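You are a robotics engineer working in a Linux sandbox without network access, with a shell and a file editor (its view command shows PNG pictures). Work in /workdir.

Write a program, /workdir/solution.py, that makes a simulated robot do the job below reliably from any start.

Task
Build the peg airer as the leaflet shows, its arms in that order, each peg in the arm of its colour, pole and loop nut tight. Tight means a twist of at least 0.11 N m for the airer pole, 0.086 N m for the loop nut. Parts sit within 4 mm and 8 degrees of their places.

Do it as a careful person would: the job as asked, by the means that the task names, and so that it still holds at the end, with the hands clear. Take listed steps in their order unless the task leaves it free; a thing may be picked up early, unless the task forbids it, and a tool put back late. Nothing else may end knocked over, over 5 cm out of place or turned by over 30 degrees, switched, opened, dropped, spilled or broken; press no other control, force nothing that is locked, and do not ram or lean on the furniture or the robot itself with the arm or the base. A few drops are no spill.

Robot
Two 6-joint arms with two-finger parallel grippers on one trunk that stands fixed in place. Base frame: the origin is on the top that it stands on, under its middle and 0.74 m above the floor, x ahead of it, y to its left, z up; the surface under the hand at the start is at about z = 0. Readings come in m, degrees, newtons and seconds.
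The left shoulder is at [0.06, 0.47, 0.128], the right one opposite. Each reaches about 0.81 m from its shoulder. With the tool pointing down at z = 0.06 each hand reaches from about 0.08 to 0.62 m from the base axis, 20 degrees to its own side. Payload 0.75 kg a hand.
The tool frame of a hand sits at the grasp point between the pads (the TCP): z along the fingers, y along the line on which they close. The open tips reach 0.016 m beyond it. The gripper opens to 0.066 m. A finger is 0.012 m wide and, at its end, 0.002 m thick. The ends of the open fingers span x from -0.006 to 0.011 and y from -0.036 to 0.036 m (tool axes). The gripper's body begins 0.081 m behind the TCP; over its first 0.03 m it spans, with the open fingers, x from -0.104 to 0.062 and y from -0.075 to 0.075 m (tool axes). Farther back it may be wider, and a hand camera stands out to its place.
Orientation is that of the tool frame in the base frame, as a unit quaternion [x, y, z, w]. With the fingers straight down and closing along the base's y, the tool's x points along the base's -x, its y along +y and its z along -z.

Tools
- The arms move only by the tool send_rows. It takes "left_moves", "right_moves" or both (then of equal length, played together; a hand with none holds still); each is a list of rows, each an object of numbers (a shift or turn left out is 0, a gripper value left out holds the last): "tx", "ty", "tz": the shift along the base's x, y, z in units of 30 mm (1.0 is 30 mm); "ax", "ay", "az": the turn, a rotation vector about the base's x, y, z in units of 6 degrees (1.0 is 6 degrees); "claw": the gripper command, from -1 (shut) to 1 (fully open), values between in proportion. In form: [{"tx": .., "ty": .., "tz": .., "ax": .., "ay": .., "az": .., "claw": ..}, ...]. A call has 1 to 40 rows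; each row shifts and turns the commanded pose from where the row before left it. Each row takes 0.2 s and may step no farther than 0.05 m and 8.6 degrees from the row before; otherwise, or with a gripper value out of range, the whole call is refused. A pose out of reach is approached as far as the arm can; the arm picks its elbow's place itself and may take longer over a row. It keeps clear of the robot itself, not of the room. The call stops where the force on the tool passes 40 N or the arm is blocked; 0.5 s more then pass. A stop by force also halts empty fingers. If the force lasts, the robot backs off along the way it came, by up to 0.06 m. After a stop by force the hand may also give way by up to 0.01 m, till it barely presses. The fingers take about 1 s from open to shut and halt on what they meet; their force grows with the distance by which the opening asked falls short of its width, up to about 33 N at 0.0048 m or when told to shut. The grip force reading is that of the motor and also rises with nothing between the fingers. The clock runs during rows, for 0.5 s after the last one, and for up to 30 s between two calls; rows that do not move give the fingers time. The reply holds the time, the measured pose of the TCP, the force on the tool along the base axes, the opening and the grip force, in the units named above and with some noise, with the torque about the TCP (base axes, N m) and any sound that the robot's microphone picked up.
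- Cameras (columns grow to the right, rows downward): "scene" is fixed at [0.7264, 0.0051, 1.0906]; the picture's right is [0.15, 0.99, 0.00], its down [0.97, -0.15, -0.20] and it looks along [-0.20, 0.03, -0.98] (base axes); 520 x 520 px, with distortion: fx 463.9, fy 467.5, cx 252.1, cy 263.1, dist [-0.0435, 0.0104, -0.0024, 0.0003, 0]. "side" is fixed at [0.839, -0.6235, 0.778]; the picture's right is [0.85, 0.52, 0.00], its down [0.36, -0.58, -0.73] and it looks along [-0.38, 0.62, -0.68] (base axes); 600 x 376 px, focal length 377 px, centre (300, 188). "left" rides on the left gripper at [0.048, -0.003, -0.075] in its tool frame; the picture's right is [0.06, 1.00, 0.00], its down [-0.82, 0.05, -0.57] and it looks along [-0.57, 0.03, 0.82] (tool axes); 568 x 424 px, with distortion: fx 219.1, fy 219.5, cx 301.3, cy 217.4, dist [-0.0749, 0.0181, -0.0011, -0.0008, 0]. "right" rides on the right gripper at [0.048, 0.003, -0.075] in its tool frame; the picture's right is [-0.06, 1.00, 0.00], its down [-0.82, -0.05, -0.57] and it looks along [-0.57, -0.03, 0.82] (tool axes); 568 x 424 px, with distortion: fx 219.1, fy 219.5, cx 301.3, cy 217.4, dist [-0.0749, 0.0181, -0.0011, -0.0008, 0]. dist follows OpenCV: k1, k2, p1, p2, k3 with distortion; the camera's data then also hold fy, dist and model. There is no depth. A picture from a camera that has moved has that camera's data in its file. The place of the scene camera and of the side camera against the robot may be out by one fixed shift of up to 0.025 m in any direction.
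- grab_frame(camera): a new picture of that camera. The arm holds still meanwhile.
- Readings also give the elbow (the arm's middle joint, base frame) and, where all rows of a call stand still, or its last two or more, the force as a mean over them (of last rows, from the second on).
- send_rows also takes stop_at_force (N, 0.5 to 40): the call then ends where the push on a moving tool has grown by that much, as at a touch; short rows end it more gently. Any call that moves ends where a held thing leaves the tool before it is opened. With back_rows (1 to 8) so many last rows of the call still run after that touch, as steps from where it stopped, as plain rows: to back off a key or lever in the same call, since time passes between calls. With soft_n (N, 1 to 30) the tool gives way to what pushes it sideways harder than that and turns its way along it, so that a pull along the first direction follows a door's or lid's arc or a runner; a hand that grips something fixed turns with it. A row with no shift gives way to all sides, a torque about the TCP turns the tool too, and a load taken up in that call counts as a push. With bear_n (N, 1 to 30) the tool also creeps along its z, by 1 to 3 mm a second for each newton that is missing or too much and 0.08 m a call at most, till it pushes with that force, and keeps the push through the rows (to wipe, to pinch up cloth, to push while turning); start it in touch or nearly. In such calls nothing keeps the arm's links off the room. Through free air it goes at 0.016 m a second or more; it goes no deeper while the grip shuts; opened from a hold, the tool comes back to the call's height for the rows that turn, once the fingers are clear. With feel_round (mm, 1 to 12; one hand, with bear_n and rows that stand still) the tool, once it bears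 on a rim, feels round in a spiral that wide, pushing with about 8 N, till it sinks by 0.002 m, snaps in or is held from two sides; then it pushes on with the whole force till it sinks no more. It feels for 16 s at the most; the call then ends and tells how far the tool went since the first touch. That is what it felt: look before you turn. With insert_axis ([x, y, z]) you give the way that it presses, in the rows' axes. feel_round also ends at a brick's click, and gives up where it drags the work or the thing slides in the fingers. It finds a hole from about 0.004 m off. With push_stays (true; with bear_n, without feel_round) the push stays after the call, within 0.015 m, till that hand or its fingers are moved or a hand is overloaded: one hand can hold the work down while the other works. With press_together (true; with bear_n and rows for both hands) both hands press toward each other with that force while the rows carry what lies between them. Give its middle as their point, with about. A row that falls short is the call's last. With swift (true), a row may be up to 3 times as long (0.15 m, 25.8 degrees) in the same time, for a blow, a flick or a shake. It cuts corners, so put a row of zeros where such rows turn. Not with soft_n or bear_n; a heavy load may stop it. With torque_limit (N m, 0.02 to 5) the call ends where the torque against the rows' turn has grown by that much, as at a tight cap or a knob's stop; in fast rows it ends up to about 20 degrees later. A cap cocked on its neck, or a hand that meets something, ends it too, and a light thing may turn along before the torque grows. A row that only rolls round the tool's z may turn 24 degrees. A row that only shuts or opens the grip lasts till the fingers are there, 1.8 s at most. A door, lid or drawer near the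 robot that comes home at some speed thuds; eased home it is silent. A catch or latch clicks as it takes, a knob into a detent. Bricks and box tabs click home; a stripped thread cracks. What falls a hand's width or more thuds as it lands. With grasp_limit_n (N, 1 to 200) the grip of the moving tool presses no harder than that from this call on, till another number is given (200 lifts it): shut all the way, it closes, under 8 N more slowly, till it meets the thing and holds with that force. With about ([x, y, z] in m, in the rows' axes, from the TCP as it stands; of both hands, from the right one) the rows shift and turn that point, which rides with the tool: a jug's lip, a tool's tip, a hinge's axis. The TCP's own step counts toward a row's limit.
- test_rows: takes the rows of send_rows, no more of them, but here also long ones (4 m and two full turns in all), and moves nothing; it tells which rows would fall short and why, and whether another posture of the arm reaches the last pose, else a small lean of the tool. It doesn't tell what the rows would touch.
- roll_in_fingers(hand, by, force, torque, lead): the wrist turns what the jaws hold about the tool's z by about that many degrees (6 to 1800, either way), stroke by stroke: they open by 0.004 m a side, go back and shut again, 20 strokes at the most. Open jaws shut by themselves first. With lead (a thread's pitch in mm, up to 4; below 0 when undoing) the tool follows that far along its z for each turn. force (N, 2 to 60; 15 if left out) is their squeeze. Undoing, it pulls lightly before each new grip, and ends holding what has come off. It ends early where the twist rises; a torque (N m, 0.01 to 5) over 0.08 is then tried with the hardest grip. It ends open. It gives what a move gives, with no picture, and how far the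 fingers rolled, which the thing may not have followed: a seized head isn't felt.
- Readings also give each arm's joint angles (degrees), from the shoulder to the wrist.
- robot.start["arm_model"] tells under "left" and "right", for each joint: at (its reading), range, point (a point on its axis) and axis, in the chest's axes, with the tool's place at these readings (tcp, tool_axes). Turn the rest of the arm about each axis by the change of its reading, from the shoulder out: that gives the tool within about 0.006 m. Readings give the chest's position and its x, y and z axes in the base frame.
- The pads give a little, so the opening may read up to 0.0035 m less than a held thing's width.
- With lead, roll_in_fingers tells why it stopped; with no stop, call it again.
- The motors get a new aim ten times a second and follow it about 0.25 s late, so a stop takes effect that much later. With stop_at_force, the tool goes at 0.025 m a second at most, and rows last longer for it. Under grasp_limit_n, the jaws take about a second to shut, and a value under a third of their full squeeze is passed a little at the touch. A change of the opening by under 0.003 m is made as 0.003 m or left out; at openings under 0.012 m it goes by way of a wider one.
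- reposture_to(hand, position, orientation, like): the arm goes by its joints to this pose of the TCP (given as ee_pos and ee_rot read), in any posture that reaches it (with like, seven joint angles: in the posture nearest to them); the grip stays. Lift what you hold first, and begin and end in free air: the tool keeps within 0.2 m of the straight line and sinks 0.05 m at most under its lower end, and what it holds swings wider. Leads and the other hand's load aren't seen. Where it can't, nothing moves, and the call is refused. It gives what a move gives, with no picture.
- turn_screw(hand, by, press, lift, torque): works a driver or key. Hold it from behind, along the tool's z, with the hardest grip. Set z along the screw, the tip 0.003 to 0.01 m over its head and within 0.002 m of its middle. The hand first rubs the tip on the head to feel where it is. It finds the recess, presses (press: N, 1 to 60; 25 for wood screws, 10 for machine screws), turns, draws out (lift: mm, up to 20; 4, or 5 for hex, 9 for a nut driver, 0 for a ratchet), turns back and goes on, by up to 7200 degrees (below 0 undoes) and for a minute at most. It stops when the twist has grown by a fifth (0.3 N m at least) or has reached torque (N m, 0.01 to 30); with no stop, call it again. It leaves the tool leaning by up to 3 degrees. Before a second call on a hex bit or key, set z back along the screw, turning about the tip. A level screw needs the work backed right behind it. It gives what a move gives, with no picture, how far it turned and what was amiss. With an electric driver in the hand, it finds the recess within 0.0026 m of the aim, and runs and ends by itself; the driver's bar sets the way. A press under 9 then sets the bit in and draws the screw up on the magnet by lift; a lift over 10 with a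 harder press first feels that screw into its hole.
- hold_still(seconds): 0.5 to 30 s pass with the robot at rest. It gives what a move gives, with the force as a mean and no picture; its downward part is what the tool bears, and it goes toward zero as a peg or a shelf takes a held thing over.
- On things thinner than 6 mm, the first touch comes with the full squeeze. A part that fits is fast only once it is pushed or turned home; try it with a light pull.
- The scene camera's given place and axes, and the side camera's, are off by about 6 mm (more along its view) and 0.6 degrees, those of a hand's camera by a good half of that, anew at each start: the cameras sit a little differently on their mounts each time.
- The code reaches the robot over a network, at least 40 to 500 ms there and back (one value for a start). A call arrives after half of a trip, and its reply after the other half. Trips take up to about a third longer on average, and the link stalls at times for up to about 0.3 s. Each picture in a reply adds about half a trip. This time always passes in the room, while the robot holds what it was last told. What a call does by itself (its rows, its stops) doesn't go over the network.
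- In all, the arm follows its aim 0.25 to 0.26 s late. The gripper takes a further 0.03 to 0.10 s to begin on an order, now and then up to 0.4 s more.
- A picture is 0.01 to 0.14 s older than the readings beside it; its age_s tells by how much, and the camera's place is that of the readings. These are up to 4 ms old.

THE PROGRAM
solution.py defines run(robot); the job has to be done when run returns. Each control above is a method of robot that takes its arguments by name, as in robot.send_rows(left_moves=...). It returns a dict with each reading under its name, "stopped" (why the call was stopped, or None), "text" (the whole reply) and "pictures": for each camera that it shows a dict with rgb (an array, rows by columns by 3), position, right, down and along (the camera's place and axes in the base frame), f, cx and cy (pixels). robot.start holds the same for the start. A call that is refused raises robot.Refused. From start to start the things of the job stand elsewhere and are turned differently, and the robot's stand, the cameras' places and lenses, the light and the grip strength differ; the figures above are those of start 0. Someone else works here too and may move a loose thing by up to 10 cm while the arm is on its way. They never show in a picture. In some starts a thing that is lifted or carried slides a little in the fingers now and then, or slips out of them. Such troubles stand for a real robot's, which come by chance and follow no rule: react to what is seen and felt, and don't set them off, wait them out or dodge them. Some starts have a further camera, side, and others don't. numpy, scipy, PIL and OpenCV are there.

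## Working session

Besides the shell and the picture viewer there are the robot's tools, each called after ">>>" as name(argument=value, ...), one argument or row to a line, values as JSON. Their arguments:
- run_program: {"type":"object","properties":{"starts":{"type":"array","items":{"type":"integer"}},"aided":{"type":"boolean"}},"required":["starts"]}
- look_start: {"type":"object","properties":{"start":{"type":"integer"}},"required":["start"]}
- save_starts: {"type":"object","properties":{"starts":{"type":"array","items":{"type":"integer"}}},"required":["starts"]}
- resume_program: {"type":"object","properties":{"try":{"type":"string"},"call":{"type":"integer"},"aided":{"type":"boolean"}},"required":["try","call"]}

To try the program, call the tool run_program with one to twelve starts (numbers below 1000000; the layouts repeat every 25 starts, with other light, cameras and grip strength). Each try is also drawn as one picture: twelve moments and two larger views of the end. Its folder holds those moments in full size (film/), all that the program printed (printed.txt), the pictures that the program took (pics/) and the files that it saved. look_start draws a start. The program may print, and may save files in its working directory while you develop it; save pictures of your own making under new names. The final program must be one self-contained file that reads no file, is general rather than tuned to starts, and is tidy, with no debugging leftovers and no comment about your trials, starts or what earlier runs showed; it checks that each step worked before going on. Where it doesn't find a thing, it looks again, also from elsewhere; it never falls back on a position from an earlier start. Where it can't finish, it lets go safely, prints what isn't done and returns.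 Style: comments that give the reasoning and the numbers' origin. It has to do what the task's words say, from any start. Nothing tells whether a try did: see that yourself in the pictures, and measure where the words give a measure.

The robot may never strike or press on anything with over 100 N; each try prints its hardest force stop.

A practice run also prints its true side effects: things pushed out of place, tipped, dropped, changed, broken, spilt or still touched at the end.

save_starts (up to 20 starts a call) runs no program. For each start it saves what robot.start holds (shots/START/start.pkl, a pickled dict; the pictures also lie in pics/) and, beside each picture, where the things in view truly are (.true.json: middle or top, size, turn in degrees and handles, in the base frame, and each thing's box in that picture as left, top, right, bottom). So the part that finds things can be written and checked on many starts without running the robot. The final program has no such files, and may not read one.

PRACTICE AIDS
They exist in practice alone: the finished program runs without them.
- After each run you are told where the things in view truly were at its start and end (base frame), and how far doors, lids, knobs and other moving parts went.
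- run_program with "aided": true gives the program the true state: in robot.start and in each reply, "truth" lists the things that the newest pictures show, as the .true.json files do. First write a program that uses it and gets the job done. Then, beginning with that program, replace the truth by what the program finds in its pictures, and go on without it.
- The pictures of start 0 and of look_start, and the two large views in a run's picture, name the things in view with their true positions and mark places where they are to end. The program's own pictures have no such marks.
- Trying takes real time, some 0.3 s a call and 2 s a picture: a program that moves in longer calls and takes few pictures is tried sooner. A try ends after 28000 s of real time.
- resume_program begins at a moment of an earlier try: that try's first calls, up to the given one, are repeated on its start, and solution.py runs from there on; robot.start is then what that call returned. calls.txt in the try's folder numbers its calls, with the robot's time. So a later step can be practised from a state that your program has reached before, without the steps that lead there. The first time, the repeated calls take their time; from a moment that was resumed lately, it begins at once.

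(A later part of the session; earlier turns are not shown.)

```bash
cd /workdir && cat src/a_core.py
```

```text
import collections
import contextlib
import functools
import itertools

import cv2
import numpy as np
from scipy.spatial import Delaunay
from scipy.spatial.transform import Rotation

MM = 1e-3
DEG = np.pi / 180
X, Y, Z = np.eye(3)


# ---------------------------------------------------------------- frames

def rx(d):
    c, s = np.cos(d * DEG), np.sin(d * DEG)
    return np.array([[1, 0, 0], [0, c, -s], [0, s, c]])


def ry(d):
    c, s = np.cos(d * DEG), np.sin(d * DEG)
    return np.array([[c, 0, s], [0, 1, 0], [-s, 0, c]])


def rz(d):
    c, s = np.cos(d * DEG), np.sin(d * DEG)
    return np.array([[c, -s, 0], [s, c, 0], [0, 0, 1]])


def norm(v):
    return np.sqrt(np.sum(np.square(v), -1))


def unit(v):
    return v / np.maximum(norm(v), 1e-12)[..., None]


def wrap(d, period=360):
    return (d + period / 2) % period - period / 2


def bearing(v):
    return np.arctan2(v[1], v[0]) / DEG


def frame(p=(0, 0, 0), R=np.eye(3)):
    T = np.eye(4)
    T[:3, :3], T[:3, 3] = R, p
    return T


def inv(T):
    return frame(-T[:3, :3].T @ T[:3, 3], T[:3, :3].T)


def apply(T, P):
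    return np.asarray(P) @ T[:3, :3].T + T[:3, 3]


def twist(x):
    """The frame of a shift x[:3] and a rotation vector x[3:]."""
    return frame(x[:3], cv2.Rodrigues(np.array(x[3:], float))[0])


def untwist(T):
    return np.r_[T[:3, 3], Rotation.from_matrix(T[:3, :3]).as_rotvec()]


def shifted(T, d):
    return frame(d) @ T


def between(A, B, t):
    turn = Rotation.from_matrix(B[:3, :3] @ A[:3, :3].T).as_rotvec()
    return frame(A[:3, 3] + (B[:3, 3] - A[:3, 3]) * t, cv2.Rodrigues(turn * t)[0] @ A[:3, :3])


def apart(A, B):
    """Distance (m) and angle (degrees) between two frames."""
    d = untwist(inv(A) @ B)
    return norm(d[:3]), norm(d[3:]) / DEG


def pointing(heading, lean=0, roll=0):
    """Tool axes with the fingers down, their tips swung out by lean toward heading, the camera underneath."""
    return rz(heading) @ ry(180 - lean) @ rz(roll)


# ---------------------------------------------------------------- the arms

UPPER_ARM, FOREARM, HAND = np.array([0.05955, 0, 0.3]), 0.3, 0.1997
LOWEST = np.array([-175, -104, 2, -175, -105, -175.])
HIGHEST = np.array([175, 70, 178, 175, 126, 175.])
PLAY = np.array([0.15, 1.3, 0.3, 0.12, 0.35, 0.33])
STIFFNESS = np.array([80, 80, 80, 40, 40, 40]) * DEG
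PACE = np.array([4.5, 4.5, 6, 11, 11, 11])
JOINT = np.eye(6)
OPEN = 0.066


class Trouble(Exception):
    """A step cannot be done, or did not work."""


def burden(q):
    """The factor on each joint's play and sag: the shoulder's grow with the moment of the arm's weight."""
    moment = 1.8 * np.sin((q[1] + 11) * DEG) + np.sin((q[1] + q[2]) * DEG)
    return np.array([1, (abs(moment) + 0.5) / 2.8, 1, 1, 1, 1])


class Arm:
    def __init__(self, robot, name, first):
        self.robot, self.name = robot, name
        self.sign = -1 if name == 'left' else 1
        self.shoulder = np.array([0.06, -0.47 * self.sign, 0.128])
        self.cal, self.mount = np.zeros(17), None
        self.load = self.grip = self.held = self.bound_for = self.retreat = None
        self.sag = np.array([0, 1.5, 0, 0, 0.3, 0.])
        self.way = np.zeros(6)
        self.read(first)
        self.aim = self.q

    def chain(self, q):
        R0 = rz(q[0])
        R1 = R0 @ ry(q[1])
        R2 = R1 @ ry(q[2])
        R3 = R2 @ rz(q[3])
        R = R3 @ ry(q[4]) @ rz(q[5])
        elbow = self.shoulder + R1 @ UPPER_ARM
        wrist = elbow + R2[:, 2] * FOREARM
        pivots = np.array([self.shoulder, self.shoulder, elbow, wrist, wrist, wrist])
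        axes = np.array([Z, R1[:, 1], R2[:, 1], R3[:, 2], R3[:, 1], R[:, 2]])
        return frame(wrist + R[:, 2] * HAND, R), pivots, axes

    def nominal(self, q):
        return self.chain(q)[0]

    def stand(self, cal):
        return frame(self.shoulder) @ twist(np.r_[cal[:5], 0]) @ frame(-self.shoulder)

    def tool(self, q=None, cal=None):
        q, cal = self.q if q is None else q, self.cal if cal is None else cal
        return self.stand(cal) @ self.nominal(q + cal[5:11] / DEG)

    def camera(self, q, cal=None):
        cal = self.cal if cal is None else cal
        return self.tool(q, cal) @ self.mount @ twist(cal[11:])

    def joints(self, T, reach=0.604):
        T = inv(self.stand(self.cal)) @ T
        w = T[:3, 3] - T[:3, 2] * HAND - self.shoulder
        if not 0.15 < norm(w) < reach:
            return None
        upper, crook = norm(UPPER_ARM), np.arctan2(UPPER_ARM[0], UPPER_ARM[2])
        bend = np.arccos((w @ w - upper ** 2 - FOREARM ** 2) / (2 * upper * FOREARM))
        lift = np.arctan2(norm(w[:2]), w[2]) - np.arctan2(FOREARM * np.sin(bend), upper + FOREARM * np.cos(bend))
        M = (rz(bearing(w)) @ ry((lift + bend) / DEG)).T @ T[:3, :3]
        q = np.array([bearing(w), (lift - crook) / DEG, (bend + crook) / DEG, bearing(M[:2, 2]),
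                      np.arccos(min(M[2, 2], 1)) / DEG, bearing(M[2, :2] * [-1, 1])]) - self.cal[5:11] / DEG
        return q if np.all((q > LOWEST + 3) & (q < HIGHEST - 3)) else None

    def raised(self, T, height):
        """The tool frame T raised by that height, and leant as far as it takes to stay well within reach."""
        across = np.cross(unit((T[:3, 3] - self.shoulder) * [1, 1, 0]), Z)
        for lean in range(0, 60, 2):
            above = frame(T[:3, 3] + height * Z, cv2.Rodrigues(across * lean * DEG)[0] @ T[:3, :3])
            if norm(apply(above, -HAND * Z) - self.shoulder) < 0.59:
                break
        return above

    def read(self, reply):
        self.reply = reply
        s = self.sign
        q = np.array(reply[self.name + '_joint angles'])[[0, 1, 3, 4, 5, 6]] * [s, 1, 1, s, 1, s]
        T, pivots, axes = self.chain(q)
        turn = Rotation.from_quat(reply[self.name + '_ee_rot']) * Rotation.from_matrix(T[:3, :3].T)
        miss = np.r_[(reply[self.name + '_ee_pos'] - T[:3, 3]) / 1e-4, turn.as_rotvec() / 1e-3, np.zeros(6)]
        J = np.r_[np.cross(axes, T[:3, 3] - pivots).T * DEG / 1e-4, axes.T * DEG / 1e-3, np.eye(6) / 0.03]
        self.q = q + np.linalg.lstsq(J, miss, rcond=None)[0]
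        self.width = reply[self.name + '_gripper_width']

    def send(self, rows):
        for i in range(0, len(rows), 40):
            self.read(self.robot.send_rows(**{self.name + '_moves': rows[i:i + 40]}))
            stopped = self.reply['stopped'] or 'now the measured' in self.reply['text']
            if stopped:
                note('STOP', self.reply['stopped'], self.reply['text'].split('clock')[0])
                self.anchor()
            if self.load and self.width < self.grip.width / 2:
                lost, self.load = self.load, None
                lost.T, lost.strayed = self.tool() @ self.held, True
                raise Trouble(f'the {lost} left the fingers')
            if stopped:
                raise Trouble(f'the {self.name} arm was stopped')

    def steer(self, aims, rest=0, most=8.4):
        rows = []
        for aim in aims:
            A, B = self.nominal(self.aim), self.nominal(aim)
            shift, turn = B[:3, 3] - A[:3, 3], Rotation.from_matrix(B[:3, :3] @ A[:3, :3].T).as_rotvec(degrees=True)
            n = int(max(norm(shift) / 0.048, norm(turn) / most)) + 1
            rows += [dict(zip(('tx', 'ty', 'tz', 'ax', 'ay', 'az'), (np.r_[shift / 0.03, turn / 6] / n).tolist()))] * n
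            self.aim = aim
        self.send(rows + [{'tx': 0.0}] * rest)

    def roll(self, degrees, depth=0):
        aim = self.aim + self.lowering(depth) if depth else self.aim
        shares = [0] * bool(depth) + [0.5] * (abs(degrees) > 90) + [1]
        self.steer([aim + JOINT[5] * degrees * share for share in shares], most=23.9)

    def aims(self, path):
        aims, before = [], self.q
        for q in path:
            self.way = np.clip(self.way + (q - before) / 0.1, -1, 1)
            aims.append(q + (self.way * PLAY - self.sag) * burden(q))
            before = q
        return aims

    def follow(self, path):
        self.steer(self.aims(path), 2)
        self.sag += 0.7 * np.clip(self.q - path[-1], -1.5, 1.5) * burden(self.q)

    def anchor(self):
        self.aim = self.q - self.sag * burden(self.q)
        T = self.nominal(self.aim)
        self.read(self.robot.reposture_to(hand=self.name, position=T[:3, 3].tolist(),
                                          orientation=Rotation.from_matrix(T[:3, :3]).as_quat().tolist(),
                                          like=list(self.reply[self.name + '_joint angles'])))
        self.way = np.zeros(6)

    def travel(self, path):
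        rows = np.r_[0, np.cumsum(np.max(abs(np.diff(path, axis=0)) / PACE, 1))]
        n = int(1.5 * rows[-1]) + 2
        t = np.arange(1, n + 1) / n
        eased = rows[-1] * (t - 0.7 * np.sin(2 * np.pi * t) / (2 * np.pi))
        self.follow(np.transpose([np.interp(eased, rows, angles) for angles in np.transpose(path)]))

    def line(self, T, step=0.012):
        here = self.tool()
        distance, angle = apart(here, T)
        n = int(max(distance / step, angle / 5)) + 1
        path = [self.joints(between(here, T, k / n)) for k in range(1, n + 1)]
        if any(q is None for q in path) or abs(np.diff([self.q] + path, axis=0)).max() > 25:
            raise Trouble(f'the {self.name} arm cannot follow a line')
        self.follow(path)

    def joint_step(self, shift, turn=(0, 0, 0)):
        T, pivots, axes = self.chain(self.q)
        return np.linalg.solve(np.r_[np.cross(axes, T[:3, 3] - pivots).T, axes.T] * DEG, np.r_[shift, turn])

    def lowering(self, depth):
        step = depth / norm(self.tool()[:2, 3] - self.shoulder[:2]) / DEG
        slack = (np.sign(step) - self.way[1]) * PLAY * burden(self.q) * 0.85
        self.way[1] = np.sign(step)
        return JOINT[1] * (slack + step)

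    def sink(self, depth):
        self.steer([self.aim + self.lowering(depth)], 1)

    def settle(self, point, place, across=1.1 * MM, height=2 * MM):
        idle = np.zeros(3)
        for k in range(12):
            here = apply(self.tool(), point)
            miss, patience = place - here, max(1, k / 3)
            if abs(miss[2]) > height * np.sqrt(patience):
                step = 0.7 * miss * Z
                self.sink(-step[2])
            elif norm(miss[:2]) > across * patience:
                step = 0.7 * miss * [1, 1, 0]
                self.steer([self.aim + self.joint_step(step)], 1)
            else:
                break
            idle += step - (apply(self.tool(), point) - here)
            if norm(idle) > 0.025:
                raise Trouble(f'the {self.name} hand is held up')
        note('  settle', k, (apply(self.tool(), point) - place) / MM)

    def seat(self, point, place, rim, floor, press=7 * MM, widest=7 * MM):
        here = apply(self.tool(), point)
        place = np.array(place[:2])
        wanted = here[2]
        radius, phase, offset = 0, 0, np.zeros(3)
        per_metre = JOINT[1] / norm(here[:2] - self.shoulder[:2]) / DEG
        slack = self.lowering(0.1 * MM)
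        trace = []
        for _ in range(90):
            inside = here[2] < rim - 4 * MM
            stalled = here[2] - wanted > press
            if here[2] < floor - 2 * MM or stalled and (here[2] < floor + 2.5 * MM or radius > widest):
                break
            if inside:
                place += 0.3 * (here[:2] - place)
            aim = self.aim + slack + self.joint_step(np.r_[place - here[:2], 0] * (0.25 if stalled else 0.5))
            slack = 0
            if stalled:
                radius = max(radius + 0.25 * MM, 1.5 * MM)
                aims = []
                for _ in range(2):
                    phase += 55
                    aim = aim + self.joint_step(rz(phase) @ X * radius - offset)
                    offset = rz(phase) @ X * radius
                    aims.append(aim)
            else:
                aim, radius, offset = aim - self.joint_step(offset), 0, np.zeros(3)
                room = min(wanted, here[2]) - (floor if inside else rim)
                if room > 14 * MM and here[2] - wanted < 3 * MM:
                    wanted -= 6 * MM
                    aims = [aim + self.joint_step(-6 * MM * Z * k / 2) for k in (1, 2)]
                else:
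                    wanted -= 2.5 * MM
                    aims = [aim + per_metre * 2.5 * MM]
            self.steer(aims)
            here = apply(self.tool(), point)
            wanted = min(wanted, here[2])
            trace.append(np.round(np.r_[here[:2] - place, here[2] - rim, radius] / MM, 1).tolist())
        note('  seat', len(trace), [t[2] for t in trace[::2]], trace[-1], 'floor', (floor - rim) / MM)
        self.steer([self.aim - per_metre * (here[2] - wanted) - self.joint_step(offset)])
        return here[2]

    def press(self, point, force, home):
        start = self.tool()
        top = before = apply(start, point)[2]
        rock = JOINT[5] * 2.5 / max(norm(start[:2, 2]), 0.25)

        def aim_at(height):
            q = self.joints(shifted(start, (height - top) * Z))
            if q is None:
                raise Trouble(f'the {self.name} arm cannot press there')
            aim = self.aims([q])[0] - JOINT[1] * self.way * PLAY * burden(q)
            self.way[1] = 0
            return aim

        trace = []
        for share in (0.5, 0.75, 1, 1, 1, 1, 1):
            _, pivots, axes = self.chain(self.q)
            aim = aim_at(before - MM) + np.cross(axes, apply(self.tool(), point) - pivots) @ force * share / STIFFNESS
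            self.steer([(self.aim + aim) / 2, aim + rock, aim + rock, aim - rock, aim - rock, aim])
            height = apply(self.tool(), point)[2]
            trace.append(np.round(np.r_[(apply(self.tool(), point) - apply(start, point))[:2], height - home] / MM, 1).tolist())
            if height < home - 1.1 * MM * norm(force) or share == 1 and height > before - MM:
                break
            before = height
        note('  press', self.q.round(), (top - home) / MM, *trace)
        self.steer(np.linspace(self.aim, aim_at(home - MM), 4)[1:], 1)

    def jaws(self, width):
        self.send([{'claw': float(np.clip(2 * width / OPEN - 1, -1, 1))}])
        return self.width
```

```bash
cd /workdir && cat src/g_job.py | head -330
```

```text
# ---------------------------------------------------------------- the job

SURVEY = np.array([[0, -25, 110, 0, 85, 0], [-5, 15, 72, -25, 100, -60], [-12, 18, 58, 0, 100, -130],
                   [-10, 25, 55, 35, 110, 35], [-30, 25, 55, 15, 110, 85], [-45, 15, 68, -15, 75, 40],
                   [-45, 15, 65, 15, 70, 130], [-45, 10, 55, -5, 95, 140], [-28, 12, 70, 10, 70, 150],
                   [-8, 10, 75, 0, 85, 160], [-30, 5, 78, -10, 102, 110], [-20, -35, 125, 25, 72, 70.]])
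PARK = SURVEY[0]
TABLE = (0.15, -0.65), (0.8, 0.65)

# Heights of each part over its final place: where it clears the airer, first meets it, and comes to rest on it.
Seat = collections.namedtuple('Seat', 'clear rim floor')
SEATS = {kind: Seat(*np.array(heights) * MM) for kind, heights in {
    'pole': (12, 12, 3.5), 'hub': (62, 62, 0), 'arm': (18, 18, 1), 'disc': (24, 24, 1),
    'nut': (12, 12, 6), 'peg': (64.5, 14.5, 8)}.items()}
HOVER = 12 * MM
POCKET, RING = 22.5 * MM, 127.5 * MM


def upright(T):
    return frame(T[:3, 3], rz(bearing(T[:3, 0])))


class Job:
    def __init__(self, robot):
        self.robot, self.scene = robot, Scene()
        self.left, self.right = self.arms = [Arm(robot, name, robot.start) for name in ('left', 'right')]
        self.trays = [Body('parts tray', 'grey'), Body('arm tray', 'grey')]
        self.foot, self.disc = Body('foot', 'slate'), Body('disc', 'slate')
        self.hub, self.pole, self.nut = [Body(kind, 'white') for kind in ('hub', 'pole', 'nut')]
        self.bars, self.pegs = [[Body(kind, colour) for colour in COLOURS] for kind in ('arm', 'peg')]
        self.places = {body: frame(Z * height * MM) for body, height in
                       ((self.foot, 0), (self.pole, 20), (self.hub, 110), (self.disc, 148), (self.nut, 160))}
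        self.built, self.tight, self.proud = [self.foot], [], []

    # ------------------------------------------------------------ moving and looking

    def move(self, arm, q):
        if q is None:
            raise Trouble(f'the {arm.name} arm does not reach')
        for other in self.arms:
            if other is not arm and max(abs(other.q - PARK)[:3]) > 25:
                other.travel(self.scene.route(other, PARK))
        arm.travel(self.scene.route(arm, q))

    def look(self, arm):
        return View(arm, self.robot.grab_frame(camera=arm.name)['pictures'][arm.name])

    def survey(self):
        for arm in self.arms:
            View(arm, self.robot.start['pictures'][arm.name])
        for arm in self.arms[::-1]:
            arm.anchor()
            arm.travel([arm.q, PARK])
        views = []
        for elsewhere in (0, 1, -1):
            for arm in self.arms[::-1]:
                for q in (SURVEY + elsewhere * np.array([4, 0, 0, 0, 0, 12])) * [-arm.sign, 1, 1, -arm.sign, 1, -arm.sign]:
                    arm.travel([arm.q, q])
                    views.append(self.look(arm))
            self.leaflet, order = read_leaflet(calibrate(self.arms, views), views)
            if order:
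                break
        else:
            raise Trouble('the leaflet cannot be read')
        for parts, out, height in ((self.bars, POCKET, 116 * MM), (self.pegs, POCKET + RING, 83.5 * MM)):
            parts.sort(key=lambda part: order.index(part.colour))
            self.places.update({part: frame(R=rz(72 * k)) @ frame([out, 0, height]) for k, part in enumerate(parts)})
        things = self.scene.things = [self.leaflet]
        left, right = [[view for view in views if view.arm is arm] for arm in self.arms]
        for bodies, pictures, low, high in (([self.foot], views, (0.25, -0.25), (0.7, 0.25)),
                                            ([self.trays[1], *self.bars], right, (0.25, -0.65), (0.78, 0)),
                                            ([self.trays[0], self.hub, self.pole, self.nut, self.disc, *self.pegs],
                                             left, (0.22, 0), (0.78, 0.62))):
            for body in bodies:
                if not find(body, pictures, things, low, high):
                    self.search(body)
                things.append(body)

    def search(self, body):
        """Looks for a thing that is not where it was, from the nearer arm's survey postures first."""
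        note('SEARCH', body)
        last = np.array([0.45, 0, 0]) if body.T is None else body.T[:3, 3]
        views = []
        for arm in sorted((arm for arm in self.arms if not arm.load), key=lambda arm: norm(arm.shoulder - last)):
            arm.jaws(OPEN)
            postures = SURVEY * [-arm.sign, 1, 1, -arm.sign, 1, -arm.sign]
            for q in sorted(postures, key=lambda q: norm(apply(inv(arm.camera(q)), last * [1, 1, 0]) - [0, -0.08, 0.2])):
                try:
                    self.move(arm, q)
                except Trouble:
                    continue
                views.append(self.look(arm))
                if len(views) % 4 == 0 and (body in self.built[1:] and self.refit([body], views, (3, 3, 3, 2, 2, 4))
                                            or find(body, views, self.scene.things, *TABLE)):
                    spy('found', body)
                    body.strayed = False
                    return views
        raise Trouble(f'the {body} is nowhere to be seen')

    def refit(self, bodies, views, spread, pivot=None, shifts=(0 * Z,), enough=0.33):
        """Corrects the pose of bodies that move as one from the views, if these show them; tells whether they do."""
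        before, fits = [body.T for body in bodies], []
        for shift in shifts:
            for body, T in zip(bodies, before):
                body.T = shifted(T, shift)
            support = fit(bodies, views, spread, self.scene.things, pivot, (14, 8, 5, 3, 2))
            fits.append((support - 4 * norm(shift), [body.T for body in bodies]))
        support, poses = max(fits, key=lambda f: f[0])
        P = frame(before[0][:3, 3]) if pivot is None else pivot
        note('  refit', 'airer' if len(bodies) > 1 else bodies[0], [round(float(f[0]), 2) for f in fits], ST['n'], untwist(inv(P) @ poses[0] @ inv(before[0]) @ P) / np.repeat([MM, DEG], 3))
        for body, T in zip(bodies, poses if support > enough else before):
            body.T = T
        spy('', bodies[-1])
        return support > enough

    def place(self, body, base):
        """The final place of a part, going by the pose of another part."""
        return upright(base.T @ inv(self.places[base]) @ self.places[body])

    def stand_airer(self, T):
        for body in self.built:
            body.T = T @ self.places[body]

    def see_airer(self, views):
        """Measures where the airer stands and how it is turned; tells whether the views show it."""
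        bars, turns = [bar for bar in self.bars if bar in self.built], np.arange(-180, 180, 2)
        poses = np.array([self.foot.T @ frame(R=rz(turn)) for turn in turns])
        votes = np.ones(len(turns))
        for bar, view in itertools.product(bars, views):
            uv = view.project([apply(T @ self.places[bar], np.linspace([20, 0, 28], [110, 0, 28], 10) * MM) for T in poses])
            votes += np.sum(likeness(bar.colour, view.colours(uv)) * view.shows(uv), 1)
        best = np.argmax(votes * (1 - abs(turns) / 360))
        if bars: note('  votes', turns[best], votes[best], votes[90])
        self.stand_airer(poses[best])
        core = [body for body in self.built if body.kind in ('foot', 'pole', 'hub')]
        return self.refit(core + bars, views, (3, 3, 0, 0, 0, 4 * (self.hub in core)))

    def inspect(self, arm):
        """Checks from where the empty hand is that the airer is as it should be, above all its newest part."""
        arm.jaws(OPEN)
        views = [self.look(arm)]
        if not self.see_airer(views):
            views = self.search(self.foot)
            self.see_airer(views)
        for body in [body for body in self.built[:-1] if body.colour in COLOURS] + self.built[-1:]:
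            place = body.T
            in_sight = sum(len(body.outline(view, self.scene.things)[0]) for view in views) > 25
            if in_sight and not self.refit([body], views, (1.5, 1.5, 3, 2, 2, 4)):
                self.search(body)
            if apart(body.T, place)[0] > 0.015:
                self.built.remove(body)
                raise Trouble(f'the {body} is not in its place')
            body.T = place

    # ------------------------------------------------------------ taking and placing

    def take(self, arm, body, way):
        """Closes the fingers on the body. False if it was not where it was thought to be."""
        _, turn, lean, spare, slanted, grip = way
        hold = grasp(grip, grip.turns[turn], grip.leans[lean])
        planned = body.T @ hold
        retreat = grip.rise * (-planned[:3, 2] if slanted else Z)
        self.move(arm, arm.joints(shifted(planned, retreat)))
        arm.jaws(OPEN)
        tilt = 0.3 if body.T[2, 2] > 0.99 else 3
        if not self.refit([body], [self.look(arm)], (4, 4, 0.5, tilt, tilt, 5), frame((body.T @ grip.pose)[:3, 3]),
                          enough=0.5 if body.kind == 'arm' else 0.36):
            self.search(body)
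            return False
        T = body.T @ hold
        distance, angle = apart(T, planned)
        if distance > 4 * MM or angle > 8:
            return False
        arm.jaws(grip.width + 2 * spare)
        arm.retreat = retreat
        arm.line(shifted(T, unit(retreat) * MM))
        arm.settle(PAD, apply(T, PAD))
        off = apply(inv(arm.tool()) @ T, PAD) - PAD
        width = arm.jaws(0)
        note('  grip', body, width / MM)
        if not -4.5 * MM < width - grip.width < 3 * MM:
            raise Trouble(f'the fingers missed the {body}')
        arm.load, arm.grip, arm.held = body, grip, frame(off * [1, 0, 1]) @ inv(hold)
        return True

    def withdraw(self, arm):
        retreat, arm.retreat = arm.retreat, None
        T = shifted(arm.tool(), retreat)
        arm.sink(-6 * MM)
        arm.line(arm.raised(T, 0) if arm.joints(T, 0.6) is None else T)

    def let_go(self, arm):
        body, arm.load = arm.load, None
        body.T = arm.tool() @ arm.held
        arm.jaws(arm.grip.width + 8 * MM)
        self.withdraw(arm)

    def see_load(self, arm):
        """Measures how the load sits in the fingers, where it may have slid down or swung about the pads."""
        view, body = self.look(arm), arm.load
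        tool = arm.tool(view.q)
        body.T = tool @ arm.held
        down = tool[:3, 1] * tool[2, 1] - Z
        self.refit([body], [view], (2.5, 0.7, 2.5, 1, 5, 1), tool @ frame(PAD), [down * d * MM for d in (0, 5, 10)])
        arm.held = inv(tool) @ body.T
        return view

    def carry(self, arm, goal, rise):
        """Brings the load to that height over the goal, in the handiest of the turns that look alike, and returns it."""
        body = arm.load
        goals = [goal @ frame(R=rz(turn)) for turn in range(0, 360, PERIOD[body.kind])]
        tools = [shifted(T, 6 * MM * Z) @ inv(arm.held) for T in goals]
        costs = self.scene.costs(arm, tools, [rise * Z] * len(goals), arm.grip.width + 8 * MM, lenient=True)
        if costs.min() == np.inf:
            raise Trouble(f'the {body} cannot be placed as it is held')
        self.move(arm, arm.joints(shifted(tools[costs.argmin()], rise * Z)))
        return goals[costs.argmin()]

    def put_down(self, arm, pose):
        if arm.load.kind == 'peg' and pose[2, 2] > 0.9:
            self.insert(arm, self.scene.rack, inv(self.scene.rack.T) @ pose)
        else:
            pose = self.carry(arm, pose, 0.03)
            self.see_load(arm)
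            arm.retreat = 0.04 * Z
            arm.line(shifted(pose, 3 * MM * Z) @ inv(arm.held))
            place = apply(pose @ inv(arm.held), PAD)
            arm.seat(PAD, place, 1, place[2], 4 * MM, -1)
        self.let_go(arm)

    def shift_peg(self, peg):
        """Moves a peg out of the way, to where it can be taken for even the farthest ring."""
        spot, rise = self.scene.canopy.T[:3, 3], SEATS['peg'].clear + HOVER
        ring = frame(spot, rz(bearing(spot - self.left.shoulder))) @ self.places[self.pegs[0]]
        for _ in range(3):
            if peg.strayed:
                self.search(peg)
            mounts = self.scene.mounts(self.left, peg, ring, rise)
            plan = self.scene.detour(self.arms, peg, mounts, rise) or self.scene.detour(self.arms, peg, mounts, rise, True)
            if plan and self.take(plan[0], peg, plan[1]):
                plan[0].bound_for = plan[2]
                self.withdraw(plan[0])
                return self.put_down(plan[0], plan[2])
        raise Trouble(f'the {peg} cannot be moved out of the way')

    def fetch(self, arm, body, goal):
        """Gets the body into that arm's fingers in a way that suits the goal."""
        arms, rise = sorted(self.arms, key=lambda other: other is not arm), SEATS[body.kind].clear + HOVER
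        for _ in range(8):
            if body.strayed:
                self.search(body)
            plan = self.scene.plan(arms, body, goal, rise)
            if not plan:
                near = [peg for peg in self.pegs if peg is not body and peg not in self.built
                        and body.distance(apply(peg.T, peg.points)).min() < 0.03]
                if near:
                    self.shift_peg(near[0])
                    continue
                plan = self.scene.plan(arms, body, goal, rise, lenient=True)
            if not plan:
                break
            taker, way, taker.bound_for = plan
            if self.take(taker, body, way):
                self.withdraw(taker)
                if taker.bound_for is None:
                    return
                self.put_down(taker, taker.bound_for)
        body.strayed = True
        raise Trouble(f'the {body} cannot be picked up')

    def insert(self, arm, base, offset):
        """Sets the load in at its place, given in the frame of the base, and returns that place as it was turned."""
        body = arm.load
        clear, rim, floor = SEATS[body.kind]
        goal = upright(base.T @ offset)
        offset = offset @ inv(goal) @ self.carry(arm, goal, clear + HOVER)
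        arm.retreat = HOVER * Z
        views, guess = [], base.T
        for heights in ([clear], [rim]) if clear == rim else ([clear, rim + 4 * MM], [rim]):
            views.append(self.see_load(arm))
            base.T = guess
            spread = (2.5, 2.5, 1.5, 0.5, 0.5, 2) if base.kind == 'arm' else (1.5, 1.5, 0.2, 0.1, 0.1, 3)
            if not self.refit([base], views, spread, frame(goal[:3, 3])) and base in self.built and not self.see_airer(views):
                self.foot.strayed = True
                raise Trouble('the airer is not where it was')
            goal = upright(base.T @ offset)
            for height in heights:
                over = shifted(goal, (height + 5 * MM) * Z)
                distance, angle = apart(arm.tool() @ arm.held, over)
                if distance > 4 * MM or angle > 1.5:
                    arm.line(over @ inv(arm.held))
                arm.retreat = (clear + HOVER - height) * Z
        lead = Z * (clear - rim)
        arm.settle(apply(arm.held, lead), apply(over, lead), height=2.5 * MM)
        arm.retreat = (clear + HOVER) * Z
        place = apply(goal, lead)
        arm.seat(apply(arm.held, lead), place, place[2] + rim, place[2] + floor, widest=(4 if base.kind == 'arm' else 6) * MM)
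        self.see_load(arm)
        height = body.T[2, 3] - goal[2, 3]
        note('  height', height / MM)
        if height > (rim + 4 * MM if base.kind == 'arm' else floor + max(3 * MM, 0.25 * (rim - floor))):
            arm.retreat = (clear + HOVER - height) * Z
            raise Trouble(f'the {body} did not go in')
        arm.retreat = max(clear + HOVER, arm.grip.rise) * Z
        return offset

    def press_home(self, arm, bar):
        """Presses the held peg through the ribs of the bar's ring; tells how far it still stands proud."""
        peg = arm.load
        for force in (10, 13, 16):
            head = arm.grip.pose[:3, 3]
            try:
                arm.press(apply(arm.held, head), -force * (Z + 0.25 * bar.T[:3, 0]), apply(self.place(peg, self.foot), head)[2])
            except Trouble as trouble:
                note('TROUBLE in press', trouble)
                if not arm.load:
                    raise
            view = self.see_load(arm)
            neck = apply(peg.T, 0.057 * Z)
            bar.T = shifted(bar.T, (neck - apply(bar.T, [RING, 0, 0.025])) * [1, 1, 0])
            self.refit([bar], [view], (0.5, 0.5, 4, 1.5, 1.5, 3), frame(neck), [0 * Z, -5 * MM * Z])
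            proud = peg.T[2, 3] - self.place(peg, bar)[2, 3]
            note('  proud', proud / MM)
            if proud < 2.5 * MM:
                break
        return proud

    def persist(self, step, *arguments):
```

```bash
cd /workdir && sed -n 330,545p src/g_job.py
```

```text
    def persist(self, step, *arguments):
        """Runs a step; after a mishap it backs the hands off and runs it again."""
        for tries_left in range(5, -1, -1):
            try:
                self.back_off()
                for arm in self.arms:
                    if arm.load and arm.bound_for is not None:
                        self.put_down(arm, arm.bound_for)
                if self.foot.strayed:
                    self.see_airer(self.search(self.foot))
                return step(*arguments)
            except Trouble as trouble:
                note('TROUBLE', trouble)
                if not tries_left:
                    raise

    def back_off(self):
        for arm in self.arms:
            if arm.load is self.foot:
                arm.load = None
            if arm.retreat is not None:
                if not arm.load:
                    arm.jaws(arm.width + 0.012)
                self.withdraw(arm)

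    def mount(self, arm, body, base):
        if body in self.built:
            return
        note('mount', body)
        if arm.load is not body:
            self.fetch(arm, body, self.place(body, base))
        self.places[body] = self.places[base] @ self.insert(arm, base, inv(self.places[base]) @ self.places[body])
        if body.kind == 'peg':
            proud = self.press_home(arm, base)
            if proud > SEATS['peg'].floor + 3 * MM:
                raise Trouble(f'the {body} did not go in')
            if proud > 4 * MM:
                self.proud.append(body)
        self.built.append(body)
        self.let_go(arm)
        self.inspect(arm)

    # ------------------------------------------------------------ the steps

    def drag_foot(self):
        foot, grip, spot = self.foot, GRIPS['foot'][0], self.scene.canopy.T[:3, 3]
        stud = grip.pose[:3, 3]
        for attempt in range(6):
            foot.T = frame(foot.T[:3, 3] * [1, 1, 0], rz(bearing(spot - foot.T[:3, 3])))
            gap = spot - foot.T[:3, 3]
            note('drag', gap / MM)
            if norm(gap + 2 * MM * X) < (5 + attempt) * MM:
                return
            options = [(*cheapest(self.scene.picks(arm, foot, grip), self.scene.puts(arm, foot, grip, shifted(foot.T, gap), grip.rise)), arm)
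                       for arm in self.arms if not arm.load]
            cost, way, arm = min(options, key=lambda option: option[0])
            if cost == np.inf:
                break
            note('  plan', arm.name, cost, grip.leans[way.lean], grip.turns[way.turn])
            if not self.take(arm, foot, way):
                continue
            for _ in range(6):
                gap = (spot - apply(arm.tool() @ arm.held, stud)) * [1, 1, 0]
                if norm(gap) > 1.5 * MM and arm.width > 6.3 * MM:
                    n = int(norm(gap) / (7 * MM)) + 1
                    path = [arm.joints(shifted(arm.tool(), gap * k / n)) for k in range(1, n + 1)]
                    arm.steer([arm.aim + q - arm.q for q in path[:9] if q is not None], 1)
            self.let_go(arm)
            foot.T = frame(apply(foot.T, stud) * [1, 1, 0])
            arm.jaws(OPEN)
            if not self.refit([foot], [self.look(arm)], (4, 4, 0, 0, 0, 0), enough=0.5):
                self.search(foot)
        raise Trouble('the foot cannot be brought within reach of both hands')

    def clear_spot(self):
        scene = self.scene
        spot = scene.canopy.T[:3, 3]
        for peg in sorted(self.pegs, key=lambda peg: -peg.T[2, 2] - norm(peg.T[:3, 3] - spot)):
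            out = norm((apply(peg.T, peg.points) - spot)[:, :2]).min()
            with scene.imagining(present=[scene.canopy]):
                shut_in = out < 0.15 or out < 0.22 and all(way.cost > 8 for way in scene.picks(self.left, peg, GRIPS['peg'][0]))
            if out < 0.22: note('near', peg, out / MM, shut_in)
            if shut_in:
                self.shift_peg(peg)

    def screw(self, body, stroke):
        arm, grip = self.left, GRIPS[body.kind][0]
        starts = [grasp(grip, turn, 0) for turn in grip.turns if arm.joints(body.T @ grasp(grip, turn, 0)) is not None]
        if not starts:
            raise Trouble(f'the {body} is out of reach')
        hold = min(starts, key=lambda hold: abs(arm.joints(body.T @ hold)[5] + stroke / 2))
        self.move(arm, arm.joints(arm.raised(body.T @ hold, grip.rise)))
        self.inspect(arm)
        self.refit([body], [self.look(arm)], (2, 2, 0.5, 0.3, 0.3, 8))
        T = upright(body.T) @ hold
        arm.jaws(grip.width + 0.022)
        arm.retreat = grip.rise * Z
        axis = apply(body.T, grip.pose[:3, 3]) + MM * Z
        arm.line(shifted(T, axis - apply(T, PAD * Z)))
        torques = [0]
        tight = lambda: np.mean(torques[-2:]) > 0.26 or min(torques[-6:]) > 0.19
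        for _ in range(20):
            arm.settle(PAD * Z, axis, 1.3 * MM, 2.5 * MM)
            if not -3.5 * MM < arm.jaws(0) - grip.width < 2 * MM:
                raise Trouble(f'the fingers missed the {body}')
            turns, centres = [0], []
            while turns[-1] < stroke and not tight():
                step = min(45 if torques[-1] < 0.14 and body not in self.tight else 15, stroke - turns[-1])
                arm.roll(step, 0 if turns[-1] else 4 * MM)
                turns.append(turns[-1] + step)
                torques.append(arm.reply[arm.name + '_moment'][2])
                centres.append(apply(arm.tool(), PAD * Z) - axis)
            note('  stroke', arm.width / MM, np.mean(centres, 0) / MM, torques[-len(centres):])
            arm.jaws(grip.width + 0.022)
            self.places[body] = frame(self.places[body][:3, 3], rz(bearing((inv(self.foot.T) @ arm.tool())[:3, 0])))
            self.stand_airer(self.foot.T)
            if tight():
                self.tight.append(body)
                self.withdraw(arm)
                return self.inspect(arm)
            swing = np.exp(-1j * DEG * np.array(turns[1:]))
            middle = np.linalg.lstsq(np.c_[swing ** 0, swing], np.array(centres) @ [1, 1j, 0], rcond=None)[0][0]
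            axis[:2] += np.clip([0.6 * middle.real, 0.6 * middle.imag], -2 * MM, 2 * MM)
            note('    axis', (axis - body.T[:3, 3])[:2] / MM)
            arm.roll(-stroke, -3 * MM)
        raise Trouble(f'the {body} does not get tight')

    def turn_hub(self, bar, by):
        """Pushes the bar round clockwise with the shut fingers, 0.1 m from the pole."""
        arm, scene = self.right, self.scene
        start = bearing(bar.T[:3, 0])
        spots = [self.foot.T[:3, 3] + rz(start + a) @ [0.1, 0, 0.135] for a in np.linspace(16, 6 - by, 22)]
        sweeps = np.array([[frame(P, pointing(heading, lean)) @ frame(-PAD) for P in spots]
                           for heading in range(0, 360, 20) for lean in range(-40, 41, 10)])
        costs = scene.costs(arm, sweeps[:, 0], [0.05 * Z] * len(sweeps), 0)
        with scene.imagining(set(self.bars) & set(self.built)):
            costs += sum(scene.costs(arm, sweeps[:, k], [0.05 * Z] * len(sweeps), 0) for k in (7, 14, 21))
        note('turn hub', by, costs.min(), costs.argmin())
        if costs.min() == np.inf:
            raise Trouble('the hub cannot be turned')
        tools = list(sweeps[costs.argmin()])
        self.move(arm, arm.joints(shifted(tools[0], 0.05 * Z)))
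        arm.jaws(0)
        arm.retreat = 0.05 * Z
        arm.line(tools[0])
        self.foot.strayed = True
        arm.follow([arm.joints(T) for T in tools + tools[-2:-4:-1]])
        self.foot.strayed = False
        self.stand_airer(self.foot.T @ frame(R=rz(-by)))
        self.withdraw(arm)
        self.inspect(arm)

    def fit_pole(self):
        if self.pole not in self.built and apart(self.foot.T, self.scene.canopy.T)[0] > 0.015:
            self.drag_foot()
        self.mount(self.left, self.pole, self.foot)
        self.screw(self.pole, 315)

    def handy_pocket(self):
        """The direction of the pocket that the right hand fills best."""
        directions = range(240, 300, 5)
        pockets = [frame(self.foot.T[:3, 3], rz(d)) @ self.places[self.bars[0]] for d in directions]
        costs = [min(then.min() for _, then in self.scene.mounts(self.right, self.bars[0], T, 0.03)) for T in pockets]
        note('direction', np.array(costs))
        return directions[2 + np.argmin(np.convolve(np.minimum(costs, 20), np.ones(5), 'valid'))]

    def fit_bar(self, direction):
        bar = self.right.load or next(bar for bar in self.bars if bar not in self.built)
        ahead = lambda bar: wrap(bearing(self.place(bar, self.foot)[:3, 0]) - direction - 155) + 155
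        for _ in range(7):
            handles = [bar for bar in self.bars if bar in self.built]
            if ahead(bar) < 12 or not handles or self.right.load:
                return self.mount(self.right, bar, self.hub)
            handle = min(handles, key=ahead)
            self.turn_hub(handle, min(ahead(bar), 72 + ahead(handle), 85))
        raise Trouble('the hub does not turn')

    def fit_nut(self):
        self.mount(self.left, self.nut, self.disc)
        self.screw(self.nut, 180)

    def fit_peg(self):
        peg = self.left.load or next(peg for peg in self.pegs if peg not in self.built)
        self.mount(self.left, peg, self.bars[self.pegs.index(peg)])

    def build(self):
        scene = self.scene
        self.survey()
        spy('survey', self)
        scene.table = Delaunay(np.concatenate([apply(t.T, t.points) for t in scene.things] + [[a.shoulder for a in self.arms]])[:, :2])
        scene.canopy, scene.rack = Body('canopy', None, frame(scene.work_spot(self.arms, self.leaflet, self.trays))), self.trays[0]
        note('spot', scene.canopy.T[:3, 3] / MM)
        self.persist(self.clear_spot)
        self.persist(self.drag_foot)
        self.persist(self.fit_pole)
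        direction = self.handy_pocket()
        self.stand_airer(frame(self.foot.T[:3, 3], rz(direction)))
        self.persist(self.mount, self.left, self.hub, self.pole)
        while set(self.bars) - set(self.built):
            self.persist(self.fit_bar, direction)
        self.persist(self.mount, self.left, self.disc, self.hub)
        self.persist(self.fit_nut)
        while set(self.pegs) - set(self.built):
            self.persist(self.fit_peg)
        self.persist(self.fit_nut)
        self.move(self.left, PARK)


def run(robot):
    try:
        Job(robot).build()
    except Trouble as trouble:
        print('Not finished:', trouble)
```

```bash
cd /workdir && cat src/f_plan.py
```

```text
# ---------------------------------------------------------------- planning

def skin(low, high):
    """Points at most 18 mm apart on the faces of a box that is given in mm."""
    P = np.array(list(itertools.product(*[np.linspace(a, b, (b - a) // 18 + 2) for a, b in zip(low, high)])))
    return P[((P == low) | (P == high)).any(1)] * MM


HOUSING = np.concatenate([skin((-35, 24, -110), (30, 75, -62)), skin((-35, -75, -110), (30, -24, -62)),
                          skin((30, -25, -112), (62, 25, -72)), skin((-112, -28, -140), (30, 28, -81))])
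FINGER = np.r_[np.linspace([(8, 0, 16), (8, 2.5, 16), (-1, 0, 16), (-1, 2.5, 16)],
                           [(20, 0, -37), (20, 22, -37), (-28, 0, -54), (-28, 22, -54)], 10).reshape(-1, 3) * MM, KNUCKLE]
PAD = np.array([3, 0, 9]) * MM

Grip = collections.namedtuple('Grip', 'pose width turns leans rise drawback short', defaults=[0, 0])
ALL_ROUND = range(0, 360, 12)
CROSSWISE = [*range(-144, -47, 8), *range(48, 145, 8)]
GRIPS = {
    'foot': [Grip(frame(Z * 30.7 * MM), 8 * MM, (66, 78, 90, 102, 114, 246, 258, 270, 282, 294), range(-32, 33, 8), 0.05)],
    'pole': [Grip(frame(Z * 79 * MM), 22 * MM, ALL_ROUND, range(-120, 121, 10), 0.095)],
    'hub': [Grip(frame(Z * 33 * MM), 22 * MM, ALL_ROUND, range(-40, 41, 5), 0.05)],
    'arm': [Grip(frame(np.array([x, 0, 25]) * MM), 12 * MM, (0, 180), range(-42, 43, 4), 0.04, drawback)
            for x, drawback in ((13, 0), (44, 4))],
    'disc': [Grip(frame(Z * 10 * MM), 52 * MM, ALL_ROUND, range(-40, 41, 5), 0.05)],
    'nut': [Grip(frame(Z * 11 * MM), 26 * MM, (0, 180), range(-120, 121, 5), 0.07),
            Grip(frame(Z * 11 * MM), 26 * MM, (-30, -15, 15, 30, 150, 165, 195, 210), range(-40, 41, 5), 0.07, 3),
            Grip(frame(Z * 7 * MM), 26 * MM, (90, 270), CROSSWISE, 0.07)],
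    'peg': [Grip(frame(Z * 70 * MM), 26 * MM, ALL_ROUND, range(-144, 145, 8), 0.08),
            Grip(frame(Z * 38 * MM), 12 * MM, ALL_ROUND, CROSSWISE, 0.05, np.inf),
            Grip(frame(Z * 70 * MM), 26 * MM, ALL_ROUND, CROSSWISE, 0.04, np.inf, 5 * MM)],
}
PERIOD = {'foot': 360, 'pole': 12, 'hub': 72, 'arm': 360, 'disc': 12, 'nut': 12, 'peg': 12}
LIKED_LEAN = {'pole': (0, 10), 'hub': (5, 25), 'arm': (-18, 20), 'disc': (5, 25), 'nut': (0, 20), 'peg': (25, 45)}
Way = collections.namedtuple('Way', 'cost turn lean spare slanted grip')


def grasp(grip, turn, lean):
    """The tool's frame in the frame of the part."""
    return grip.pose @ frame(R=pointing(turn, lean)) @ frame(-PAD - grip.short * Z)


def cheapest(ways, then):
    return min([(way.cost + then[way.turn, way.lean], way) for way in ways], default=(np.inf, None))


def approach(arm, T, retreat, lenient=False):
    """Postures along a straight retreat from the tool frame T, or None where the arm cannot follow it."""
    path = []
    for share in (0, 0.2, 0.55, 1):
        q = arm.joints(shifted(T, retreat * share), 0.604 if lenient else 0.598)
        if q is None or q[4] < 15 - 5 * lenient or max(abs(q[[3, 5]])) > 160 + 8 * lenient or (path and max(abs(q - path[-1])) > 30):
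            return None
        path.append(q)
    return path


class Scene:
    def __init__(self):
        self.things = []

    def gaps(self, P, radius, skip=None):
        """The least gap of each set of spheres to the table and to each thing, up to 40 mm."""
        gaps = [(P[..., 2] - radius).min(-1)]
        for thing in self.things:
            if thing is not skip:
                corners = apply(thing.T, thing.points)
                near = np.all((P > corners.min(0) - 0.04 - radius[:, None]) & (P < corners.max(0) + 0.04 + radius[:, None]), -1)
                distance = np.ones(near.shape)
                distance[near] = thing.distance(P[near])
                gaps.append((distance - radius).min(-1))
        return np.minimum(np.stack(gaps, -1), 0.04)

    def arm_gaps(self, arm, path, width):
        hand = np.concatenate(fingers(FINGER, min(width, OPEN)) + [HOUSING])
        P = []
        for q in path:
            T, (shoulder, _, elbow, wrist, _, _) = arm.tool(q), arm.chain(q)[1]
            bends = [shoulder, shoulder + rz(q[0]) @ ry(q[1]) @ (UPPER_ARM * Z), elbow, wrist, apply(T, -0.14 * Z)]
            links = np.linspace(bends[:-1], bends[1:], 8).reshape(-1, 3)
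            P.append(np.r_[apply(T, hand), links])
        return self.gaps(np.array(P), np.repeat([0, 5 * MM, 40 * MM], [2 * len(FINGER), len(HOUSING), len(links)]), arm.load)

    def body_gaps(self, body, poses):
        return self.gaps(np.array([apply(T, body.points) for T in poses]), np.zeros(len(body.points)), body)

    def route(self, arm, goal):
        """A path by the joints to the goal, which lifts the shoulder on the way as far as it takes to pass clear."""
        t = np.linspace(0, 1, 41)[:, None]
        best = 0, None
        for lift, fold in itertools.product((0, 4, 8, 13, 20, 30, 40), (0, 0.8)):
            path = arm.q + (goal - arm.q) * (t - 0.9 * np.sin(2 * np.pi * t) / (2 * np.pi))
            path += np.sin(np.pi * t) * [0, -lift, fold * lift, 0, 0, 0]
            gaps = self.arm_gaps(arm, path, arm.width)
            if arm.load:
                gaps = np.minimum(gaps, self.body_gaps(arm.load, [arm.tool(q) @ arm.held for q in path]))
            needed = np.clip(np.minimum(gaps[0] + 0.08 * t, gaps[-1] + 0.08 * (1 - t)), MM, 0.025)
            room = np.min(1 + (gaps - needed)[2:-2] / np.maximum(needed[2:-2], 5 * MM))
            best = max(best, (room, path), key=lambda b: b[0])
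            if room > 0.85:
                break
        if best[1] is None:
            note('  route', arm.q, goal, gaps.min(0) / MM, gaps.argmin(0))
            raise Trouble(f'the {arm.name} arm has no clear way')
        return best[1]

    def costs(self, arm, tools, retreats, width, lenient=False):
        """How awkward each tool frame is to come to and leave; infinite where it cannot be done."""
        tips = np.concatenate(fingers(FINGER[:4], width))
        paths = [approach(arm, T, retreat, lenient) if T[2, 2] < -0.1 and apply(T, tips)[:, 2].min() > -MM else None
                 for T, retreat in zip(tools, retreats)]
        reached = [k for k, path in enumerate(paths) if path]
        costs = np.full(len(paths), np.inf)
        if reached:
            q = np.array([paths[k] for k in reached])
            gaps = self.arm_gaps(arm, q.reshape(-1, 6), width).reshape(len(q), 4, -1).min(1)
            strain = ((q[..., 3] / 200) ** 2 + (q[..., 5] / 250) ** 4 + ((np.maximum([52, 40] - q[..., [2, 4]], 0) / [15, 30]) ** 2).sum(-1)).max(1)
            costs[reached] = np.where(gaps.min(1) > (-4 * MM if lenient else MM), strain + 3 * np.exp(-gaps / (6 * MM)).sum(1), np.inf)
        return costs

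    @contextlib.contextmanager
    def imagining(self, absent=(), present=()):
        """The scene without some of its things and with some others."""
        real = self.things
        self.things = [thing for thing in real if thing not in absent] + list(present)
        try:
            yield
        finally:
            self.things = real

    def grasps(self, arm, grip, pose, spare, slanted=False, lenient=False):
        """The cost of each grasp, by turn and lean, on a body in that pose."""
        tools = [pose @ grasp(grip, turn, lean) for turn in grip.turns for lean in grip.leans]
        retreats = [grip.rise * (-T[:3, 2] if slanted else Z) for T in tools]
        return self.costs(arm, tools, retreats, grip.width + 2 * spare, lenient).reshape(-1, len(grip.leans))

    def lifts(self, body, retreat):
        gaps = self.body_gaps(body, [shifted(body.T, retreat * share) for share in np.linspace(0, 1, 6)])
        return np.all((gaps[0] < -2 * MM) | (gaps[1:] > -MM))

    def picks(self, arm, body, grip, lenient=False):
        """Each way to take the body up from where it is."""
        ways = []
        for spare, slanted in [(8 * MM, False), (4 * MM, False), (5 * MM, True)]:
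            if not ways if slanted else self.lifts(body, grip.rise * Z):
                costs = self.grasps(arm, grip, body.T, spare, slanted, lenient) + (spare < 8 * MM)
                for i, j in np.argwhere(costs < np.inf):
                    T = body.T @ grasp(grip, grip.turns[i], grip.leans[j])
                    if not slanted or self.lifts(body, -grip.rise * T[:3, 2]):
                        ways.append(Way(costs[i, j], i, j, spare, slanted, grip))
        return ways

    def puts(self, arm, body, grip, pose, rise):
        """The cost of letting go in that pose, by the grasp's turn and lean; the body may be turned as it looks alike."""
        period = PERIOD[body.kind]
        turns = grip.turns if period == 360 else ALL_ROUND
        with self.imagining([body]):
            costs = self.grasps(arm, grip._replace(turns=turns, rise=rise), shifted(pose, 6 * MM * Z), 4 * MM)
        return np.array([costs[abs(wrap(np.array(turns) - turn, period)) <= 6].min(0) for turn in grip.turns])

    def free_holes(self, peg):
        holes = [self.rack.T @ frame(np.array([-103, 43 * k, 9.5]) * MM) for k in range(-2, 3)]
        return [T for T in holes if np.sum(self.body_gaps(peg, [T]) < 4 * MM) == 1]

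    def free_places(self, body, arms):
        """Poses in which the body can lie on the table or a tray, the roomiest places first."""
        rest = RESTS[body.kind][-1][0]
        corners = apply(rest, body.points)
        rest = shifted(rest, -(corners.min(0) + corners.max(0)) / 2 * [1, 1, 0])
        patch = np.concatenate([circle(24) * r for r in np.linspace(0, np.ptp(corners, axis=0)[:2].max() / 2 + 0.012, 6)])
        P = np.array(list(itertools.product(np.arange(0.2, 0.7, 0.02), np.arange(-0.6, 0.6, 0.02), (0, 4 * MM))))
        distance = lambda P: np.min([thing.distance(P) for thing in self.things if thing is not body], 0)
        on_table = self.table.find_simplex((P[:, None] + patch)[..., :2]).min(1) >= 0
        borne = (P[:, 2] == 0) | (distance(P[:, None] + patch - MM * Z).max(1) < 0)
        P = P[on_table & borne & (norm(P - self.canopy.T[:3, 3]) > 0.22) & (distance(P[:, None] + np.r_[patch + MM * Z, patch + 0.015 * Z]).min(1) > 0)]
        headroom = distance(P[:, None] + np.outer(np.arange(0.09, 0.3, 0.04), Z)).min(1)
        P, worth = P[headroom > 0.03], headroom[headroom > 0.03]
        for arm in arms:
            worth -= 2 * (norm((P - arm.shoulder)[:, :2]) - 0.45) ** 2
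        for _ in range(8):
            if len(P):
                best = P[worth.argmax()]
                yield [frame(best, rz(turn)) @ rest for turn in range(0, 360, 30)]
                P, worth = P[norm(P - best) > 0.06], worth[norm(P - best) > 0.06]

    def mounts(self, arm, body, goal, rise):
        """For each grip that will do for setting the body in, the cost by the grasp's turn and lean."""
        liked, within = LIKED_LEAN[body.kind]
        return [(grip, self.puts(arm, body, grip, goal, rise) + ((np.array(grip.leans) - liked) / within) ** 2 + grip.drawback)
                for grip in GRIPS[body.kind] if grip.drawback < np.inf]

    def plan(self, arms, body, goal, rise, lenient=False):
        """How to take the body so that the first arm can set it in at goal: (arm, way, where to put it down first)."""
        mounts = self.mounts(arms[0], body, goal, rise)
        cost, way = min((cheapest(self.picks(arms[0], body, grip, lenient), then) for grip, then in mounts), key=lambda c: c[0])
        if cost < np.inf:
            note('  direct', body, cost, way.grip.leans[way.lean], way[3:5], way.grip.drawback, lenient)
            return arms[0], way, None
        return self.detour(arms, body, mounts, rise, lenient)

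    def detour(self, arms, body, mounts, rise, lenient=False):
        for arm, grip in itertools.product(arms, GRIPS[body.kind]):
            ways = self.picks(arm, body, grip, lenient)
            if not ways:
                continue
            best, enough = (np.inf, None, None), 10
            with self.imagining([body], [self.canopy]):
                holes = self.free_holes(body) if grip is GRIPS['peg'][0] else []
                for stops in itertools.chain([holes], self.free_places(body, {arm, arms[0]})):
                    for stop in stops:
                        then = self.mounts(arm, body, stop, rise)[0][1] if stops is holes else self.puts(arm, body, grip, stop, 0.04)
                        cost, way = cheapest(ways, then)
                        if cost < best[0]:
                            with self.imagining(present=[Body(body.kind, body.colour, stop)]):
                                cost += min(np.min(self.grasps(arms[0], last, stop, 8 * MM) + then) for last, then in mounts)
                            best = min(best, (cost, way, stop), key=lambda b: b[0])
                    if best[0] < enough:
                        break
                    enough += 0.5
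            if best[0] < np.inf:
                note('  via', body, best[2][:3, 3] / MM, best[2][2, 2], best[0], grip.leans[best[1].lean], grip.width, grip.short, lenient)
                return arm, *best[1:]

    def work_spot(self, arms, leaflet, trays):
        P = np.array(list(itertools.product(np.arange(0.3, 0.55, 3 * MM), np.arange(-0.1, 0.25, 3 * MM), [0])))
        rim = P[:, None] + circle(48) * 0.068 + 3 * MM * Z
        tips = P[:, None] + circle(48) * 0.155 + 0.083 * Z
        P = P[np.min([apply(inv(leaflet.T), tips)[..., 2]] + [tray.distance(rim) for tray in trays], (0, 2)) > 4 * MM]
        left, right = [norm((P - arm.shoulder)[:, :2]) for arm in arms]
        return P[np.argmin(right + 5 * np.maximum(left - 0.53, 0))]
```

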